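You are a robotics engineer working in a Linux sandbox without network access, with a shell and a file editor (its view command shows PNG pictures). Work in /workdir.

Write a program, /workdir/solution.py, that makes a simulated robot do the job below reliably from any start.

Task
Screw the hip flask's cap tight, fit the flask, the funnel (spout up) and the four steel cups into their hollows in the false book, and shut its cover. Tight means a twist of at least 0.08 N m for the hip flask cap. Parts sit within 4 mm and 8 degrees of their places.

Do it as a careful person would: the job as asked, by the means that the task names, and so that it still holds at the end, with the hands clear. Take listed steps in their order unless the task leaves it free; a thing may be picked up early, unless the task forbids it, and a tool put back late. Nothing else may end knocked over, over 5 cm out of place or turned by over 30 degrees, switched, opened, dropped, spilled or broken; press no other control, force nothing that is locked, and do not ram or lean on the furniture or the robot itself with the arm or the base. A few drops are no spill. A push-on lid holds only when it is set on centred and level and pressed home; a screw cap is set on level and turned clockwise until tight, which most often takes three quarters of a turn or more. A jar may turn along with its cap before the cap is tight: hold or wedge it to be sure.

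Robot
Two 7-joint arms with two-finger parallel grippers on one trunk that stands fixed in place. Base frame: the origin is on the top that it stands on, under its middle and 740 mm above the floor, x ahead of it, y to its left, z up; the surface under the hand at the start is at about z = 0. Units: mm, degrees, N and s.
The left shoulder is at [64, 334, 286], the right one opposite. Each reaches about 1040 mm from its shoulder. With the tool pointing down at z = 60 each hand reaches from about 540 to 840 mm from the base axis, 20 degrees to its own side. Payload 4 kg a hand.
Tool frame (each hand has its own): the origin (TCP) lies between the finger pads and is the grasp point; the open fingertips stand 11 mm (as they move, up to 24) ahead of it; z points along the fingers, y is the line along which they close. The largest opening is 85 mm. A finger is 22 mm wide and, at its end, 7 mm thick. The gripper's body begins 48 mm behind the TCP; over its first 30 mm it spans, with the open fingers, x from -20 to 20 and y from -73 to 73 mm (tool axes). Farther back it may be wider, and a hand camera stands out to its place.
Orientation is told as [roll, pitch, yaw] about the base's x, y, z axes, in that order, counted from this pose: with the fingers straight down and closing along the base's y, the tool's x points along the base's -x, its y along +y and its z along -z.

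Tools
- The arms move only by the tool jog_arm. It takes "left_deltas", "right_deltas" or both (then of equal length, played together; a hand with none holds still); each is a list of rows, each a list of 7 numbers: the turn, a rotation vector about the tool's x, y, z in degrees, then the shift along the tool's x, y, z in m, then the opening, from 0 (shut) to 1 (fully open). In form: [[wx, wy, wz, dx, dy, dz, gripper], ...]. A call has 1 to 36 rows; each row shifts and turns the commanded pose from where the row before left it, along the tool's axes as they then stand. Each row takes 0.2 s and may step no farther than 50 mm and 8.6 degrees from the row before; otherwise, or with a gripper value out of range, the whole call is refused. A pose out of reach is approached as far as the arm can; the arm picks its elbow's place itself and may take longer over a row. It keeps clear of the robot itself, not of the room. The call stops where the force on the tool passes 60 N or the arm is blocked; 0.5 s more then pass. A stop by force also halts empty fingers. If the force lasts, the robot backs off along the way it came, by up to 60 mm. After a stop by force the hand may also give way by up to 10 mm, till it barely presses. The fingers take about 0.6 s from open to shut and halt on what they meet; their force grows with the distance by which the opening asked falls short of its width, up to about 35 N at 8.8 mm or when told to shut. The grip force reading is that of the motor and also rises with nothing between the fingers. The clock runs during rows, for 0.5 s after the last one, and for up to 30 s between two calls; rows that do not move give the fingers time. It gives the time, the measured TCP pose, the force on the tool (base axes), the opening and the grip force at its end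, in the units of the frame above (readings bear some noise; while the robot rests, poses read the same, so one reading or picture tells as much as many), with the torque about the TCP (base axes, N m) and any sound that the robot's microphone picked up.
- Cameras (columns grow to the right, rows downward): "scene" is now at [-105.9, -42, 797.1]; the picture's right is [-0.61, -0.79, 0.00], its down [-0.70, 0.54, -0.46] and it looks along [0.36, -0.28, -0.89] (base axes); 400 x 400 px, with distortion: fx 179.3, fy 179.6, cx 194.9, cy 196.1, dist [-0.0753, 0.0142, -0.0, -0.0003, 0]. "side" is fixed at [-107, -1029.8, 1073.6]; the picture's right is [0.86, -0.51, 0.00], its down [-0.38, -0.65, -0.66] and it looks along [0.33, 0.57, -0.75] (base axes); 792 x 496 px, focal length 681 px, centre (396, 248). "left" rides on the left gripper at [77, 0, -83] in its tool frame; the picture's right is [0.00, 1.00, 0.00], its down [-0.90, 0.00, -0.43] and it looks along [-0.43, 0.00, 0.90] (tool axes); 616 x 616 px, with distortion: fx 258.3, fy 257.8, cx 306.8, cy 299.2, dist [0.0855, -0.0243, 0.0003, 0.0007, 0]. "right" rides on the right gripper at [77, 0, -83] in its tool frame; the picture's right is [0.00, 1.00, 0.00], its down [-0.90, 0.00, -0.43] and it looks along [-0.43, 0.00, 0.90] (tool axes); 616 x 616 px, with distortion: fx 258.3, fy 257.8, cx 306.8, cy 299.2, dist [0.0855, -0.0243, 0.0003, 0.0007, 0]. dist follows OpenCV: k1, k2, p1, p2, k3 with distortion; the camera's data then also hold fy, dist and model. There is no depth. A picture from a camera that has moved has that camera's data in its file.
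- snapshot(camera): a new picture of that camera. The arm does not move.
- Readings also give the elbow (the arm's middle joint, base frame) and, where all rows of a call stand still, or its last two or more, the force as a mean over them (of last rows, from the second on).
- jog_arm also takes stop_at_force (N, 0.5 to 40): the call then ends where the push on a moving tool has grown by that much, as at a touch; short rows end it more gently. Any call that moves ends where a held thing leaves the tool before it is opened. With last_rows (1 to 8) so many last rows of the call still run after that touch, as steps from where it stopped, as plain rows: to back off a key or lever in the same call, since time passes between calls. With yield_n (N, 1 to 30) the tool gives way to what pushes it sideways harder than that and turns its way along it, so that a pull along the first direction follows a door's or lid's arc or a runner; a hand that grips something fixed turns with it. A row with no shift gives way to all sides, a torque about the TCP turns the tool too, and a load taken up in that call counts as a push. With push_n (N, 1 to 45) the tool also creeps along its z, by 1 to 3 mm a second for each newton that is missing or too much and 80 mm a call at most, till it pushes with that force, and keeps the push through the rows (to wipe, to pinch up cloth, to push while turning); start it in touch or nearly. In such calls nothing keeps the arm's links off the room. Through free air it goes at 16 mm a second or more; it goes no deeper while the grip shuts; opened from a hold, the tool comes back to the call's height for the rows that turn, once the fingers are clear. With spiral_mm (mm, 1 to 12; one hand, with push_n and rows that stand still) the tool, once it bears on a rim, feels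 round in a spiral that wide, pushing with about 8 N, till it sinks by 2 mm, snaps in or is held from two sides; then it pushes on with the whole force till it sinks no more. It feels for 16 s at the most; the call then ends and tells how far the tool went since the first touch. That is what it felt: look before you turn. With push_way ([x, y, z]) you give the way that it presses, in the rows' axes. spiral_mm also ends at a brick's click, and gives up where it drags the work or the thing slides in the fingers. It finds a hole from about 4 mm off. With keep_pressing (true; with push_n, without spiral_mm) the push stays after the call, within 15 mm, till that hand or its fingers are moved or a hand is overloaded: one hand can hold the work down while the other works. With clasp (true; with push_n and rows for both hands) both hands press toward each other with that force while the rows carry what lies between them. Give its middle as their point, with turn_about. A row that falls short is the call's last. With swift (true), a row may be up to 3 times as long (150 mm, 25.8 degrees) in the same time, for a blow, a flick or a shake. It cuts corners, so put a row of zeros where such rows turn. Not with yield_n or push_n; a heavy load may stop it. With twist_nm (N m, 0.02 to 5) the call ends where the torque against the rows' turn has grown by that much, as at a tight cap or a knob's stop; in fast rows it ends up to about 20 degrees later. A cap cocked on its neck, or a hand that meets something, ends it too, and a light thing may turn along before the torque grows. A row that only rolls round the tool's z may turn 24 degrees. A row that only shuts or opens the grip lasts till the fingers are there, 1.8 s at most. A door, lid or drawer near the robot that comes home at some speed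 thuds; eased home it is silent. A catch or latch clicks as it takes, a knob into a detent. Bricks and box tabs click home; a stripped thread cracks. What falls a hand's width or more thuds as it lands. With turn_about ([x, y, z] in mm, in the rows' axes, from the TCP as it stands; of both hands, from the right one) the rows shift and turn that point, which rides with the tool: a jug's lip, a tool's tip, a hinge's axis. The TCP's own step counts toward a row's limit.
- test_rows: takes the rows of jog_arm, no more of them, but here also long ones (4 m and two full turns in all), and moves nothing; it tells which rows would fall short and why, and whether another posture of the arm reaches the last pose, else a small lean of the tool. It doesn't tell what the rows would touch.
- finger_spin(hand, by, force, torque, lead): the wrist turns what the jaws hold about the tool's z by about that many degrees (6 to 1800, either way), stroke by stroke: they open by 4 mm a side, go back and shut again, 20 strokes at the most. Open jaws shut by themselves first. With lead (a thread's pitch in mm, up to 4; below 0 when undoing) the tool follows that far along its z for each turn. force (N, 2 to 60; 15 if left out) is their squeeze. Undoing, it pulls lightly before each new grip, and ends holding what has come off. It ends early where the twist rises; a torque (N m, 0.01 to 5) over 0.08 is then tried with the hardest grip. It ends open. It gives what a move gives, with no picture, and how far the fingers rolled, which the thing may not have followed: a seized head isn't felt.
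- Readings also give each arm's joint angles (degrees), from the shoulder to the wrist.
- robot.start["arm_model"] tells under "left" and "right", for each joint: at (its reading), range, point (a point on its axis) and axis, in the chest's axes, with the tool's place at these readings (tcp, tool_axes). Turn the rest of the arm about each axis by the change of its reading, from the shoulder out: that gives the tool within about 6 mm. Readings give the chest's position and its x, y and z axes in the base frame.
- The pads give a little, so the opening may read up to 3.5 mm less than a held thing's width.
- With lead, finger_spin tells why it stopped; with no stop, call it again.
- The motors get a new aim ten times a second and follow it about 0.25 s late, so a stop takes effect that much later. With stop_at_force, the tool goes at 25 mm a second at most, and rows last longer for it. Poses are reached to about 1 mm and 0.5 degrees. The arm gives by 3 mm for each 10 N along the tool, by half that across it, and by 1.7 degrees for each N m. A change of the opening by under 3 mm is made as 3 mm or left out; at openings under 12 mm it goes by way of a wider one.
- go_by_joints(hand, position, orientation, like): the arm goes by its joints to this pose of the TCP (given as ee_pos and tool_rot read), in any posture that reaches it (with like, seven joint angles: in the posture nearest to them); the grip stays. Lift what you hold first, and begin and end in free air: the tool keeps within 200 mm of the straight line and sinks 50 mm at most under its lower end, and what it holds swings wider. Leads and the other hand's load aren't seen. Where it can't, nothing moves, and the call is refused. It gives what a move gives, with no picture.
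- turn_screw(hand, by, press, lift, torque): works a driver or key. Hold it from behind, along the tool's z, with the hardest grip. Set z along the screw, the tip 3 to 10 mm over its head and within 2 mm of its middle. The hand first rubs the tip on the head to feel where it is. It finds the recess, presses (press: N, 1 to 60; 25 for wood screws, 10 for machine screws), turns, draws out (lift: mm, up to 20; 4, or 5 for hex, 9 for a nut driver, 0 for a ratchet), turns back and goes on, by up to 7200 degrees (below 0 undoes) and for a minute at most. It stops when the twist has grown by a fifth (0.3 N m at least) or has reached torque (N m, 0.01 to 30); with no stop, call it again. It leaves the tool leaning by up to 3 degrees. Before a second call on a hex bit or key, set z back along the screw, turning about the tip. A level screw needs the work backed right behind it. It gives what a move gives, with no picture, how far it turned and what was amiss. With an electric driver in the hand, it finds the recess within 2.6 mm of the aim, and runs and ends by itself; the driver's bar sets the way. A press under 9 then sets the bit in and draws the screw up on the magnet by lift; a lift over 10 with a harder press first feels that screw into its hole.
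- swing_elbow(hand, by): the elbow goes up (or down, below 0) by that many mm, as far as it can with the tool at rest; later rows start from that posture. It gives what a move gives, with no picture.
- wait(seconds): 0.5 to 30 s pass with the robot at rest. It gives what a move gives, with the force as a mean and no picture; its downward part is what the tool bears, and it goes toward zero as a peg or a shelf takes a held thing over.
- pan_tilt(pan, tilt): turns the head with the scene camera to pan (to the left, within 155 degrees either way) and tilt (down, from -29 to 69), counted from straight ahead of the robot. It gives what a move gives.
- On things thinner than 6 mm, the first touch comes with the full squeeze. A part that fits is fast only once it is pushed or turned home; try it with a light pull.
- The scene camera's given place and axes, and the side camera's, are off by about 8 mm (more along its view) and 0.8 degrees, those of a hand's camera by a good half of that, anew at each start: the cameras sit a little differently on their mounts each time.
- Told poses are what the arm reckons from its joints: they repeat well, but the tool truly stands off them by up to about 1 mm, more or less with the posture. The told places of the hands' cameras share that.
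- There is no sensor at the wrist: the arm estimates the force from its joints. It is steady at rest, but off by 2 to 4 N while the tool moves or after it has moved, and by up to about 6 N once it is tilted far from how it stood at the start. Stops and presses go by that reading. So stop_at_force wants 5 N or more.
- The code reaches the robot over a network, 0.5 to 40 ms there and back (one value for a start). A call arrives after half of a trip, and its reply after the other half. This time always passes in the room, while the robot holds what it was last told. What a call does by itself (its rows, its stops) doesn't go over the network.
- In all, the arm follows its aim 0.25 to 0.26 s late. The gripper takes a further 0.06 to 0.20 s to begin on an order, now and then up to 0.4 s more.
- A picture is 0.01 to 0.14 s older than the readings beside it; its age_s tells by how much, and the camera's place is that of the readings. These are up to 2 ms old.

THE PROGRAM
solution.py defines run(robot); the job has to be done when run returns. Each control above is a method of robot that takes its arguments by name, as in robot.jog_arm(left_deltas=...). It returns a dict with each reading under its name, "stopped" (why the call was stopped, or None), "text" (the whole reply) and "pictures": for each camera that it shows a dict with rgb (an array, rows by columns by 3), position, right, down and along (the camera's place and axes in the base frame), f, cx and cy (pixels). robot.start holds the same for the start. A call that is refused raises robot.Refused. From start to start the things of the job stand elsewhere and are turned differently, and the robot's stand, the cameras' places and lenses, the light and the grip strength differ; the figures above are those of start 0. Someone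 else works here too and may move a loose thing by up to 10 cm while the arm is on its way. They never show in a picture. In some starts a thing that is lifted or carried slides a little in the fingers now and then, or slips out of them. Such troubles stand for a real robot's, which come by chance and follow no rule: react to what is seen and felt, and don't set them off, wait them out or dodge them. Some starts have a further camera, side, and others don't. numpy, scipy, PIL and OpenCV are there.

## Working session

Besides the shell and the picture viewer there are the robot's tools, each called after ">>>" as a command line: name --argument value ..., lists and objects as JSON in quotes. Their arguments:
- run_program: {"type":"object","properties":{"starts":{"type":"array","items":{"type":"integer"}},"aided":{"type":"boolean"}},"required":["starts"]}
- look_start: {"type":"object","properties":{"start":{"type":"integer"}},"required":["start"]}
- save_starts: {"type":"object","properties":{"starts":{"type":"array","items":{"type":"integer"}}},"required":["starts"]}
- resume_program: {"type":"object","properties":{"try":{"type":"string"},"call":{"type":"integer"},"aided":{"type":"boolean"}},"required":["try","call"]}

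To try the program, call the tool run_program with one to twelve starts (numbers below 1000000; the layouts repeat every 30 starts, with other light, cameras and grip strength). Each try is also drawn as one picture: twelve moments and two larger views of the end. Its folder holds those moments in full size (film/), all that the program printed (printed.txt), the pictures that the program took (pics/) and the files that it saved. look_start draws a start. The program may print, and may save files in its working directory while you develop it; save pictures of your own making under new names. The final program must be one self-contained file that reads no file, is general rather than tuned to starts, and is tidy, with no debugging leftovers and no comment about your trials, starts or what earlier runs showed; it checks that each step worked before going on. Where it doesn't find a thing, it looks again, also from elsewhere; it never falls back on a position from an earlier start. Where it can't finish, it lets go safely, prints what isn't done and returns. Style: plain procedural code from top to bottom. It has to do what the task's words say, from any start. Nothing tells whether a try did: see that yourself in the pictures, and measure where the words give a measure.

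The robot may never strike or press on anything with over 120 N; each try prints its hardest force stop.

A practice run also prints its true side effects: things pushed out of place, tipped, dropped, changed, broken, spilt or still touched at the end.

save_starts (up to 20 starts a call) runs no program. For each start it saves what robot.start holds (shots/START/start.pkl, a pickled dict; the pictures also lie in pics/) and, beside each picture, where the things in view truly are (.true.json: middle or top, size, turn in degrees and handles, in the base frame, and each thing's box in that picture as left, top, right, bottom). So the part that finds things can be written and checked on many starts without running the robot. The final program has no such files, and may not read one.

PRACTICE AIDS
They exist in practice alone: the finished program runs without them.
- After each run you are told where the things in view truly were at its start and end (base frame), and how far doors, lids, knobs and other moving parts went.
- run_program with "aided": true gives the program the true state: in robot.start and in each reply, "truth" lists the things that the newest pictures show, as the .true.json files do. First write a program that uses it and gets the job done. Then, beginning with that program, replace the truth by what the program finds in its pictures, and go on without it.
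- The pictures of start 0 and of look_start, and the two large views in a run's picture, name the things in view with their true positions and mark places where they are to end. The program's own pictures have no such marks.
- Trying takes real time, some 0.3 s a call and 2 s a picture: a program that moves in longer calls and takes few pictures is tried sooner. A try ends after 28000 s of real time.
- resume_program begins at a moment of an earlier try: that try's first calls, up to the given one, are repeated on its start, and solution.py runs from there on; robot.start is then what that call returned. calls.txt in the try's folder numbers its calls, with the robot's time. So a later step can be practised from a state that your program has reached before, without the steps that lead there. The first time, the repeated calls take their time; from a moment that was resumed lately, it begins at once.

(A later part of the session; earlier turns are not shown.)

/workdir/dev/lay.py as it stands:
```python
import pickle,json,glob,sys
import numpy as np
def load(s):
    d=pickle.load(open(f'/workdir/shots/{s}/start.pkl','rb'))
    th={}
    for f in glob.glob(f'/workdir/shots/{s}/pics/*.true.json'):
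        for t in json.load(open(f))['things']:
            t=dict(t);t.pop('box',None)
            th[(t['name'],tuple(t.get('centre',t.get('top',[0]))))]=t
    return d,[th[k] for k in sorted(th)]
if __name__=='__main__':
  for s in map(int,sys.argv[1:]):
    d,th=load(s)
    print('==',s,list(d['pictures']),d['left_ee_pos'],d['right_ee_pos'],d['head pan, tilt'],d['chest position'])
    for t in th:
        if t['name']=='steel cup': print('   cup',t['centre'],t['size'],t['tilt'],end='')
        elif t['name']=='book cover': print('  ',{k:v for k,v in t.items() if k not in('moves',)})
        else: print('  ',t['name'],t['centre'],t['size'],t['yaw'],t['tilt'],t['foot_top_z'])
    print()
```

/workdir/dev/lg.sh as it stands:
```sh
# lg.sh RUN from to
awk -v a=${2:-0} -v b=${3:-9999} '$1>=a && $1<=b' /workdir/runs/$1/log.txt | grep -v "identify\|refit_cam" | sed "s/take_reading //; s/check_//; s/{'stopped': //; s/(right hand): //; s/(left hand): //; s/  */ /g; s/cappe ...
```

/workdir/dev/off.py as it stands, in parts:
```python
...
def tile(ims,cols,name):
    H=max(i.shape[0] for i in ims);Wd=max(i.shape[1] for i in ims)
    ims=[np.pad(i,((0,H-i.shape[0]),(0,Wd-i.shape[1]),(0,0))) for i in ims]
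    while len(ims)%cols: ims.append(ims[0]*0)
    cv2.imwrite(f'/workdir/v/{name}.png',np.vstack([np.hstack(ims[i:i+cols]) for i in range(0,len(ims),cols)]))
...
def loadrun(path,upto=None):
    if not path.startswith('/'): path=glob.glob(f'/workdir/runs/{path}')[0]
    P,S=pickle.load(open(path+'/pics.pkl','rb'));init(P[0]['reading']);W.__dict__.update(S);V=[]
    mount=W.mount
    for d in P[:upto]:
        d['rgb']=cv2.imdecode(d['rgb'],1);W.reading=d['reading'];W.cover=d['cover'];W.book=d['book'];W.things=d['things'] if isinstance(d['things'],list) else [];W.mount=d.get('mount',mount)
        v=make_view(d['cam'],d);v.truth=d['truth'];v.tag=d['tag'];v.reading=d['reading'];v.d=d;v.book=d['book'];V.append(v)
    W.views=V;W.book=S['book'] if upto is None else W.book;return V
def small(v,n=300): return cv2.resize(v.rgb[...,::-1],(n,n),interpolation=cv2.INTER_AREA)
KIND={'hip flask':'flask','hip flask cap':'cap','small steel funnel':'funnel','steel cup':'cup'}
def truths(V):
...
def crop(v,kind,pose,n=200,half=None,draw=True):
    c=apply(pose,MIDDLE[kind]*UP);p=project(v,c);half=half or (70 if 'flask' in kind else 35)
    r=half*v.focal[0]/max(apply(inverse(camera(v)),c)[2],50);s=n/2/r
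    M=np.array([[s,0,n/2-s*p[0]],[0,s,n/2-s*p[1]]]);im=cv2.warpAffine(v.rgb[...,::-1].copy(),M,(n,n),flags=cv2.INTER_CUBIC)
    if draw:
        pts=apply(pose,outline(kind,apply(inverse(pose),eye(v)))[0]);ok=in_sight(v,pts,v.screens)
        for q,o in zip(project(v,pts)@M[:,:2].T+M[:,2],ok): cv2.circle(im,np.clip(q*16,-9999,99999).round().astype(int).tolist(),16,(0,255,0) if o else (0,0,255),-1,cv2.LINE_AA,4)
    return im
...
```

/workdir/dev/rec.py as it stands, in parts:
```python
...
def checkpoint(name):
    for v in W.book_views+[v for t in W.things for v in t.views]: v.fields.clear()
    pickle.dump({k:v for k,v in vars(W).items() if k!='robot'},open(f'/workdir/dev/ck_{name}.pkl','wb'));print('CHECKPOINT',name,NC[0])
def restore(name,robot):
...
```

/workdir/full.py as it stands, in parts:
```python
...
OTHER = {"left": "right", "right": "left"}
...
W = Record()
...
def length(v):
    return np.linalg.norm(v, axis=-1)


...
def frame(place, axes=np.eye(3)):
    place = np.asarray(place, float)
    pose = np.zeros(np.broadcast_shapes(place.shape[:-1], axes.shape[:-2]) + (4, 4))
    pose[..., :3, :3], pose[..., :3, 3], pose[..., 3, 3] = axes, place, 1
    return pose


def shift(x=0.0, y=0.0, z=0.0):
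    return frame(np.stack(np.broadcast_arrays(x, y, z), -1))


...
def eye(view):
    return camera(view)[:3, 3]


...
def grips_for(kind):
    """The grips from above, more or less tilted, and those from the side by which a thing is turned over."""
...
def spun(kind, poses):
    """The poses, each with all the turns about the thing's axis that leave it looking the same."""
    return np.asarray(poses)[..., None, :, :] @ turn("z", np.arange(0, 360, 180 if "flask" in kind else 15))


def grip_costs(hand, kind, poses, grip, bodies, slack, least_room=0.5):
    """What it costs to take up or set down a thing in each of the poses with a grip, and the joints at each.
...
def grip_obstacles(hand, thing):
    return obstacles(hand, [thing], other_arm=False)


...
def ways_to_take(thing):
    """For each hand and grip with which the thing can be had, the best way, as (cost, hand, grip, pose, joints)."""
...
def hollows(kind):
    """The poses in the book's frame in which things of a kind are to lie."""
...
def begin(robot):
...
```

```bash
cd /workdir; for s in 3 0 14 7; do echo "== $s"; grep "SLIDE" runs/029_start$s/log.txt | sed 's/  */ /g; s/capped flask/G/; s/SLIDE //' | cut -c1-70 | head -14; done; sh dev/lg.sh 029_start7 160 420 150 | grep -v "swing_elbow\|back_off\|resting\|SLIDE"
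```

```text
== 3
156.1 G [ 0.5 -1. 52.5 2.4] down [0. 0. 1.] w 17.9
== 0
217.2 G [ 0.1 -0.5 53. 0.7] down [ 0. -0. 1.] w 18.0
== 14
217.0 G [ 2.1 0.4 51.8 0. ] down [0. 0. 1.] w 18.5
386.9 funnel [52.2 81.6 98.4 -0.7] down [-0.3 -0. 1. ] w 0.0
492.0 cup [-0.2 0.7 -0.2 -4.9] down [0.3 0.1 1. ] w 36.4
== 7
251.5 cap [ 0.6 -0.1 0.3 178.4] down [-0.9 -0. 0.5] w 18.1
188.1 cover_angle 91.5 0.44 
188.1 swing_cover None 91.0 (25s)
192.2 search missing ['cup'] pics 28 (228s)
224.2 take right cap tilt 90 w18.3 f34.8 (24s)
225.9 held 0.45 w18.3 [ 0.5 -0.1 0.3 -1.3] err[ 0. 0.2 -0.5] tilt 91/90 pic29 
232.0 held 0.50 w18.3 [ 0.2 -0.2 0.7 -1.3] err[ 0.1 -0.2 -0.9] tilt 90/91 pic30 
233.7 held 0.43 w18.3 [ 0.3 -0.2 0.6 -2.2] err[-0. 0.3 -0.9] tilt 91/91 pic31 
236.5 right [612.7, -248.5, 27.4] 'row 8 FORCE'} 
240.8 set_down right [ 616 -254 9] (18s)
249.8 take right cap tilt 60 w18.1 f34.5 (8s)
251.5 held 0.46 w18.1 [ 1. -0.3 0.4 -0.9] err[-0.4 0.1 -1. ] tilt 91/90 pic34 
258.1 held 0.42 w18.1 [-0.4 -0.1 -0.6 -0.2] err[ 0.1 -0.9 -0.1] tilt 1/179 pic35 
259.8 held 0.42 w18.1 [-0.7 0.1 -0.2 1.1] err[ 0.2 0.1 -0.9] tilt 1/179 pic36 
262.4 right [482.8, -50.2, 24.1] 'row 8 FORCE'} 
266.2 set_down right [470 -36 0] (19s)
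266.2 PLAN flask [ 594 -637 9] right tilt 90 w58 cost 29 cover 92 final False to [ 624 -324 9] (3s)
284.9 take right flask tilt 90 w58.0 f35.7 (14s)
286.8 held 0.68 w58.0 [-0.4 0.6 -0.4 -0.1] err[-0.7 -1.1 -0.4] tilt 90/90 pic39 
290.8 held 0.70 w58.0 [-0.2 0.4 -0.4 -0.2] err[-0.2 -0.1 0.1] tilt 90/90 pic40 
292.6 held 0.68 w58.0 [-0.4 0.4 -0.6 -0.3] err[ 0.7 -0.8 -0.4] tilt 90/90 pic41 
295.1 right [647.3, -282.9, 23.0] 'row 8 FORCE'} 
298.7 set_down right [ 624 -324 9] (14s)
298.7 PLAN flask [ 623 -323 9] right tilt 80 w58 cost 3 cover 92 final True to [ 614 -743 0] 
308.5 take right flask tilt 80 w58.0 f37.3 (8s)
310.2 held 0.64 w58.0 [-0.3 0.2 -0.9 0.3] err[-0.4 -0.8 -0.5] tilt 90/90 pic44 
316.4 held 0.62 w58.0 [-0. 0.3 -0.9 0.6] err[ 0.8 -0.7 0.4] tilt 0/0 pic45 
318.2 held 0.62 w58.0 [ 0.1 0.4 -0.9 0.5] err[ 0.1 -0.3 0. ] tilt 0/1 pic46 
320.9 right [604.6, -750.0, 49.0] 'row 8 FORCE'} 
324.8 set_down right [ 614 -743 0] (18s)
339.4 take right cap tilt 0 w18.1 f37.5 (11s)
341.3 held 0.44 w18.1 [-1.3 0.1 -0.3 0.8] err[ 0.3 -0.6 1. ] tilt 1/180 pic49 
346.6 held 0.55 w18.1 [-1.1 -0.2 -0.3 1.1] err[ 0.3 -1. 1.3] tilt 1/180 pic50 
350.6 held 0.46 w18.1 [0.1 0. 1.2 1.2] err[-0.5 0.8 -1.1] tilt 0/179 pic51 
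355.8 right [616.2, -744.8, 133.7] 'row 8 FORCE'} 
355.8 set_cap_on z105.7 [(53.0, 120.0), (123.0, -166.0)] (37s)
367.5 start_cap TROUBLE the cap has not caught on the thread [0.66, 0.17]
368.4 PLAN TROUBLE there is no way to move the flask [0.66, 0.17]
368.4 start_cap TROUBLE there is no way to move the flask [0.66, 0.17]
369.4 PLAN TROUBLE there is no way to move the flask [0.66, 0.17]
369.4 start_cap TROUBLE there is no way to move the flask [0.66, 0.17]
373.0 held 0.34 w18.1 [ 0.2 -0.1 1.3 -0.1] err[-0.3 -0.8 -1. ] tilt 2/179 pic54 
374.7 held 0.44 w18.1 [-0.9 0.3 -0.6 0.7] err[-0. -0.3 1.2] tilt 0/180 pic55 
377.0 right [720.0, -494.3, 27.5] 'row 8 FORCE'} 
380.7 set_down right [ 719 -495 0] (15s)
380.7 PLAN flask [ 621 -741 0] right tilt 0 w58 cost 1 cover 92 final True to [ 614 -743 0] 
389.8 take right flask tilt 0 w58.0 f36.2 (7s)
391.5 held 0.66 w58.0 [-0.4 0. -0.3 -0.2] err[ 0.2 -0.5 0.4] tilt 0/0 pic58 
392.9 held 0.67 w58.0 [-0.2 -0.1 -0.3 -0.2] err[ 0.2 -0.4 0.5] tilt 0/1 pic59 
394.7 held 0.61 w58.0 [-0.7 -0.1 -0.6 -0.3] err[0.5 0.1 0.2] tilt 0/1 pic60 
401.2 set_down right [ 614 -743 0] (11s)
410.1 take right cap tilt 0 w18.3 f38.3 (7s)
411.8 held 0.37 w18.3 [-0.1 -0. 0.1 1.7] err[0.3 0.8 0.4] tilt 2/180 pic63 
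419.6 held 0.59 w18.3 [-0.3 0.1 -0.1 1.3] err[ 0.7 -1. 0.7] tilt 2/180 pic64 
419.6 set_cap_on TROUBLE the cap has slid in the fingers [0.62, 0.62]
419.6 start_cap TROUBLE the cap has slid in the fingers [0.62, 0.62]
```

```bash
cd /workdir && sh dev/lg.sh 029_start0 130 450 140 | grep -v "swing_elbow\|back_off\|resting\|SLIDE\|FORCE\|set_down right" | head -42; echo; sh dev/lg.sh 029_start14 320 392 140 | grep -v "swing_elbow\|back_off\|resting\|go_by\|FORCE"
```

```text
136.2 search missing [] pics 21 (179s)
136.2 PLAN flask [ 402 -580 0] right tilt 0 w20 cost 19 cover 91 final True to [ 592 -459 0] 
157.5 cover_angle 92.25 0.75 
157.5 swing_cover None 91.0 (17s)
169.0 take right flask tilt 0 w20.1 f30.4 (9s)
170.4 TROUBLE the flask has slipped out of the fingers [0.66, 0.55]
170.4 start_cap TROUBLE the flask has slipped out of the fingers [0.66, 0.55]
177.0 search missing [] pics 26 (9s)
188.8 take right cap tilt 0 w18.0 f29.5 (9s)
190.6 held 0.70 w18.0 [-0.4 1. -1. 0. ] err[-0.6 -1. 0.3] tilt 0/0 pic27 
196.1 held 0.70 w18.0 [-0.8 1. -0.7 0.4] err[0.3 0.7 0.4] tilt 0/0 pic28 
199.9 held 0.68 w18.0 [-1.1 1.2 -1.1 0.6] err[0.5 0.9 1. ] tilt 1/0 pic29 
205.3 set_cap_on z99.9 [(53.0, 136.0), (123.0, -169.0)] (35s)
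217.2 start_cap [0.17, 0.61] (67s)
217.2 meeting [ 486 -493 35] tilt -75 w20 (6s)
226.8 held 0.62 w18.0 [-1.1 1.3 0.6 1.1] err[-0.1 -1.9 0.9] tilt 0/0 pic32 
230.2 detour 5 [-30. -17.6 114.4 0. 83.2 90. ] [ -45.8 71.4 66. -116.5 48.8 -38.8] 
230.2 go_by_joints left -> 233.0
233.0 go_by_joints left -> 235.1
235.1 go_by_joints left -> 237.4
237.4 go_by_joints left -> 239.6
239.6 go_by_joints left -> 241.3
241.3 go_by_joints left -> 244.2
295.0 right [486.1, -493.1, 158.8] 'the twist at the wrist rose to the torque asked for', 'fingers rolled': '31.0', 'strokes': '2'} 
302.1 held 0.65 w18.3 [-0.2 0.8 -0.4 0.4] err[-1.2 -0.1 0.3] tilt 1/1 pic33 
302.1 tighten_cap [(86.0, -90.0), (137.0, -34.0)] (137s)
302.1 PLAN G [ 485 -492 33] right tilt 0 w18.5 cost 176 cover 92 final False to [ 558 -353 0] 
302.1 detour NOWAY [ -45.8 71.4 66. -116.5 48.8 -38.8] [120. -17.6 114.4 -0. 83.2 -90. ] 
302.1 detour 3 [ -45.8 71.4 66. -116.5 48.8 -38.8] [-45. -17.6 114.4 -0. 83.2 -90. ] 
302.1 go_by_joints left -> 308.6
308.6 go_by_joints left -> 311.1
311.1 go_by_joints left -> 313.8
317.5 held 0.68 w18.3 [ 0.1 0.8 -0.1 0.6] err[-1. -1.3 0. ] tilt 0/0 pic34 
320.0 held 0.65 w18.3 [-0.1 0.9 -0.3 0.6] err[-1.4 -1. 0.5] tilt 0/0 pic35 
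326.2 PLAN G [ 558 -352 0] right tilt 0 w58 cost 176 cover 92 final False to [ 594 -318 0] 
336.1 take right G tilt 0 w58.0 f32.5 (8s)
337.6 TROUBLE the G has slipped out of the fingers [0.71, 0.7]
346.2 search missing [] pics 42 (12s)
346.2 PLAN G [ 557 -352 0] right tilt 0 w58 cost 177 cover 92 final False to [ 523 -317 0] 
358.8 take right G tilt 0 w58.0 f33.0 (10s)
360.6 held 0.66 w58.0 [0.9 1. 0.1 0.3] err[-0.4 -0.8 -0.6] tilt 1/0 pic43 
362.0 held 0.60 w58.0 [1. 0.6 0.3 0.6] err[ 0.4 -0.6 0.1] tilt 1/1 pic44 

328.1 take left G tilt 70 w58.0 f31.5 (11s)
329.9 held 0.69 w58.0 [-0.1 0.1 -0.2 0.2] err[-0.5 0.6 -0.1] tilt 0/0 pic28 
334.4 TROUBLE the G has slipped out of the fingers [0.53, 0.69]
334.4 set_down TROUBLE the G has slipped out of the fingers [0.53, 0.69]
345.4 search missing [] pics 32 (12s)
345.4 PLAN G [513 515 9] left tilt 90 w58 cost 11 cover 150 final True to [177 14 16] 
357.4 take left G tilt 90 w58.0 f31.4 (9s)
359.2 held 0.64 w58.0 [ 0.2 -0.3 -0.4 -0.6] err[-0.6 -0.4 0.3] tilt 90/90 pic33 
364.4 held 0.62 w58.0 [ 1.9 -0.8 0.1 -3.1] err[-0.9 1.6 0.3] tilt 93/93 pic34 
366.2 held 0.69 w58.0 [ 1.9 -0.7 -0. -3.1] err[-0.5 0.7 0.1] tilt 90/90 pic35 
374.3 set_down left [177 14 16] (19s)
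374.3 PLAN funnel [519 264 0] left tilt 15 w8.6 cost 4 cover 150 final True to [289 142 6] 
385.1 take left funnel tilt 15 w8.4 f34.3 (9s)
386.9 held 0.63 w8.4 [ 0.3 0.8 -0.2 0.2] err[-0.8 0. 0.3] tilt 2/0 pic37 
386.9 SLIDE funnel [52.2 81.6 98.4 -0.7] down [-0.3 -0. 1. ] w 0.0
388.9 TROUBLE the funnel has slipped out of the fingers [0.64, 0.63]
388.9 set_down TROUBLE the funnel has slipped out of the fingers [0.64, 0.63]
```

```bash
cd /workdir/dev && cat > /tmp/a.py <<'EOF'
import sys; sys.path.insert(0,'/workdir/dev')
from off import *
ims=[]
for run in ('029_start7','029_start3','029_start0','029_start14','027_start7'):
    V=loadrun(run);n=0
    for i,v in enumerate(V):
        c=[t for t in v.truth or [] if t['name']=='hip flask cap' and t['centre'][2]<12]
        if c and v.name in OTHER and length(eye(v)-c[0]['centre'])<235 and n<(9 if run=='029_start7' else 3):
            W.mount=v.d['mount'];im=crop(v,'cap',frame(c[0]['centre'])@shift(z=-7.5),130,20,False);n+=1
            cv2.putText(im,f"{run[-2:]} {i} t{c[0]['tilt']}",(2,12),0,.45,(255,0,0),1);ims.append(im)
tile(ims,9,'a')
EOF
python3 /tmp/a.py; grep identify ../runs/029_start7/log.txt | head -30 | cut -c1-60 | paste - - 
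```

```text
55.9 identify [ 123 -265] cup 0 0.75 n4 	55.9 identify [ 737 -602] cup 0 0.69 n4 
55.9 identify [ 550 -752] cap 0 0.44 n4 	55.9 identify [ 442 -628] cup 0 0.72 n4 
55.9 identify [ 441 -738] funnel 0 0.72 n4 	55.9 identify [ 614 -616] flask 90 0.72 n3 (2s)
55.9 identify [ 550 -752] cap 90 0.44 n4 	94.2 identify [ 551 -753] cap 90 0.51 n4 (5s)
192.2 identify [ 387 -563] funnel 116 0.38 n1 	
```

View /workdir/v/a.png

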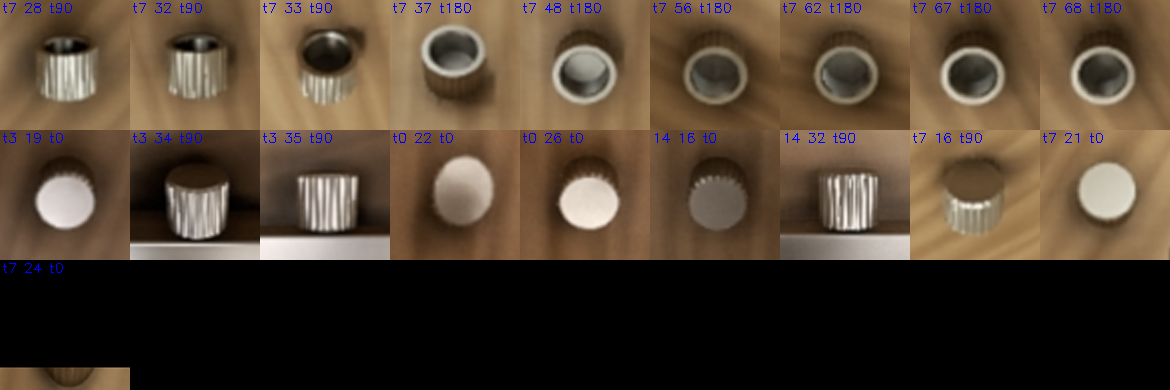

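```bash
cd /workdir/dev && cat >> off.py <<'EOF'
def state(run,idx):
    d=pickle.load(open(f'/workdir/runs/{run}/pics.pkl','rb'))[0][idx]
    full.begin(Record(start=d['reading']));vars(W).update(d['state']);W.things=d['things']
    W.held={h:(W.things[d['held'][h][0]] if d['held'][h] else None) for h in OTHER}
def calls(run): return pickle.load(open(f'/workdir/runs/{run}/calls.pkl','rb'))
EOF
cat > /tmp/a.py <<'EOF'
import sys; sys.path.insert(0,'/workdir/dev')
from off import *
for run,h,spans in (('029_start0','right',[(168.5,170.5),(336,337.7)]),('029_start14','left',[(329,334.5),(385,389)])):
  for n,name,o,held in calls(run):
    if any(a<=o['time']<=b for a,b in spans): print(o['time'],name,o[h+'_ee_pos'],o[h+'_width'],o[h+'_finger_force'],(o['stopped'] or '')[:90],o.get('heard'))
state('029_start0',42);t=[t for t in W.things if 'flask' in t.kind][0];T=W.book@np.array(hollows(t.kind))
for c in (92,150):
    W.cover=c
    print(c,[(w[1],w[2].tilt,round(w[0])) for w in ways_to_take(t)])
    print('  ',[(h,g.tilt,np.round(grip_costs(h,t.kind,spun(t.kind,T),g,grip_obstacles(h,t),4)[0].min()).item()) for h in OTHER for g in grips_for(t.kind) if g.packs and np.isfinite(grip_costs(h,t.kind,spun(t.kind,T),g,grip_obstacles(h,t),4)[0].min())])
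EOF
python3 /tmp/a.py; cd ..; sh dev/lg.sh 029_start0 340 815 140 | grep  "PLAN\|TROUBLE" | head -24 | cut -c1-110;  sh dev/lg.sh 029_start0 790 806 140
```

```text
169.0 jog_arm [403.8, -581.1, 98.4] 20.1 30.4  None
170.4 jog_arm [403.3, -580.3, 150.4] 10.5 0.0 stopped in row 5 (right hand): the held thing left the tool; the commanded pose is now the None
336.1 jog_arm [559.2, -352.5, 90.0] 58.0 32.5  None
337.6 jog_arm [559.1, -351.7, 145.6] 47.7 0.0 stopped in row 6 (right hand): the held thing left the tool; the commanded pose is now the None
329.9 jog_arm [582.7, 389.6, 107.1] 58.0 31.9  None
332.4 go_by_joints [551.9, 412.1, 125.1] 58.0 31.7  None
334.4 go_by_joints [564.0, 475.2, 121.0] 47.9 0.2 stopped (left hand): the held thing left the tool; the commanded pose is now the measured  thud
385.1 jog_arm [518.3, 259.6, 49.1] 8.4 34.3  None
386.9 jog_arm [517.9, 259.9, 104.5] 8.4 33.7  None
388.9 jog_arm [377.7, 155.1, 130.5] 0.0 26.2 stopped in row 7 (left hand): the held thing left the tool; the commanded pose is now the  None
92 [('right', 0, 7), ('right', 0, 2), ('right', 15, 3), ('right', -15, 2), ('right', 30, 3), ('right', -30, 3), ('right', -45, 9)]
   []
150 [('right', 0, 7), ('right', 0, 2), ('right', 15, 3), ('right', -15, 2), ('right', 30, 3), ('right', -30, 3)]
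   []
346.2 PLAN G [ 557 -352 0] right tilt 0 w58 cost 177 cover 92 final False to [ 523 -317 0] 
370.0 PLAN G [ 524 -317 0] right tilt 0 w58 cost 176 cover 92 final False to [ 523 -317 0] 
388.7 PLAN G [ 524 -318 0] right tilt 0 w58 cost 176 cover 92 final False to [ 523 -317 0] 
410.3 PLAN G [ 524 -317 0] right tilt 0 w58 cost 176 cover 92 final False to [ 523 -317 0] 
428.9 PLAN G [ 525 -318 0] right tilt 0 w58 cost 176 cover 92 final False to [ 523 -317 0] 
447.6 PLAN G [ 523 -318 0] right tilt 0 w58 cost 176 cover 92 final False to [ 523 -317 0] 
466.1 PLAN G [ 525 -318 0] right tilt 0 w58 cost 176 cover 92 final False to [ 523 -317 0] 
485.0 PLAN G [ 523 -317 0] right tilt 0 w58 cost 176 cover 92 final False to [ 523 -317 0] 
506.4 PLAN G [ 524 -317 0] right tilt 0 w58 cost 176 cover 92 final False to [ 523 -317 0] 
525.1 PLAN G [ 523 -318 0] right tilt 0 w58 cost 176 cover 92 final False to [ 523 -317 0] 
546.6 PLAN G [ 524 -317 0] right tilt 0 w58 cost 176 cover 92 final False to [ 523 -317 0] 
565.4 PLAN G [ 524 -317 0] right tilt 0 w58 cost 176 cover 92 final False to [ 523 -317 0] 
584.4 PLAN G [ 523 -317 0] right tilt 0 w58 cost 176 cover 92 final False to [ 523 -317 0] 
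606.1 PLAN G [ 524 -318 0] right tilt 0 w58 cost 176 cover 92 final False to [ 523 -317 0] 
625.0 PLAN G [ 524 -316 0] right tilt 0 w58 cost 176 cover 92 final False to [ 523 -317 0] 
635.5 TROUBLE the G has slipped out of the fingers [0.72, 0.72]
641.4 PLAN G [ 526 -324 0] right tilt 0 w58 cost 177 cover 92 final False to [ 558 -353 0] 
664.7 PLAN G [ 559 -353 0] right tilt 0 w58 cost 176 cover 92 final False to [ 593 -388 0] 
686.6 PLAN G [ 593 -389 0] right tilt 0 w58 cost 176 cover 92 final False to [ 593 -388 0] 
706.6 PLAN G [ 593 -389 0] right tilt 0 w58 cost 176 cover 92 final False to [ 593 -388 0] 
728.4 PLAN G [ 593 -389 0] right tilt 0 w58 cost 176 cover 92 final False to [ 593 -388 0] 
749.7 PLAN G [ 592 -389 0] right tilt 0 w58 cost 176 cover 92 final False to [ 593 -388 0] 
768.4 PLAN G [ 593 -388 0] right tilt 0 w58 cost 176 cover 92 final False to [ 593 -388 0] 
787.4 PLAN G [ 593 -389 0] right tilt 0 w58 cost 176 cover 92 final False to [ 593 -388 0] 
790.6 resting G [0.72, 0.72] err[-1.5 0.1 0. ] tilt 0/0 
798.1 take right G tilt 0 w58.0 f30.9 (9s)
799.9 held 0.43 w58.0 [ 4.6 -1. 12.2 -4.5] err[-3.4 -1.8 8.8] tilt 5/1 pic152 
801.1 held 0.42 w58.0 [ 4.7 -0.9 12.1 -4.8] err[-2.3 -1.3 9.5] tilt 1/5 pic153 
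802.9 held 0.43 w58.0 [ 4.3 -0.9 13.5 -4.5] err[-2.7 -1.2 8.6] tilt 0/5 pic154 
804.7 right [597.9, -384.9, 112.2] 'row 5 FORCE'} 
804.7 set_down TROUBLE the G does not go down into its place [0.3, 0.43]
805.4 back_off 
805.4 PLAN G [ 593 -388 9] right tilt 0 w58 cost 176 cover 92 final False to [ 629 -354 0] 
```

```bash
cd /workdir && wc -l src/*.py && ls dev runs | head -100
```

```text
    40 src/00_head.py
   271 src/10_geom.py
   195 src/20_motion.py
   129 src/30_cam.py
   109 src/40_book.py
   121 src/45_things.py
   153 src/50_find.py
   222 src/60_look.py
   340 src/70_carry.py
   120 src/75_cover.py
   208 src/80_cap.py
    42 src/85_pack.py
    92 src/90_run.py
  2042 total
dev:
__pycache__
build.sh
cam.py
ck_hold.pkl
ck_packed.pkl
ck_tight.pkl
ed.py
ex.py
ex2.py
f1.py
f2.py
f3.py
fake.py
fall.sh
lay.py
lay2.py
lay3.py
lg.sh
log.txt
m1.py
m2.py
m3.py
m4.py
mont.py
names.py
off.py
pv.py
rec.py
sol_cap.py
sol_dev.py
t1.py
t10.py
t11.py
t2.py
t3.py
t4.py
t5.py
t6.py
t7.py
t8.py
t9.py

runs:
003_start3
004_start27
005_start9
006_start9
007_start9
008_start9
009_start9
010_start9
011_start0
011_start7
012_start0
012_start16
012_start7
013_start9
014_start9
015_start9
016_start9
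017_start9
018_start9
019_start9
020_start9
021_start9
022_start9
023_start9
024_start9
025_start9
026_start9
027_start0
027_start14
027_start3
027_start7
028_start14
029_start0
029_start14
029_start3
029_start7
```

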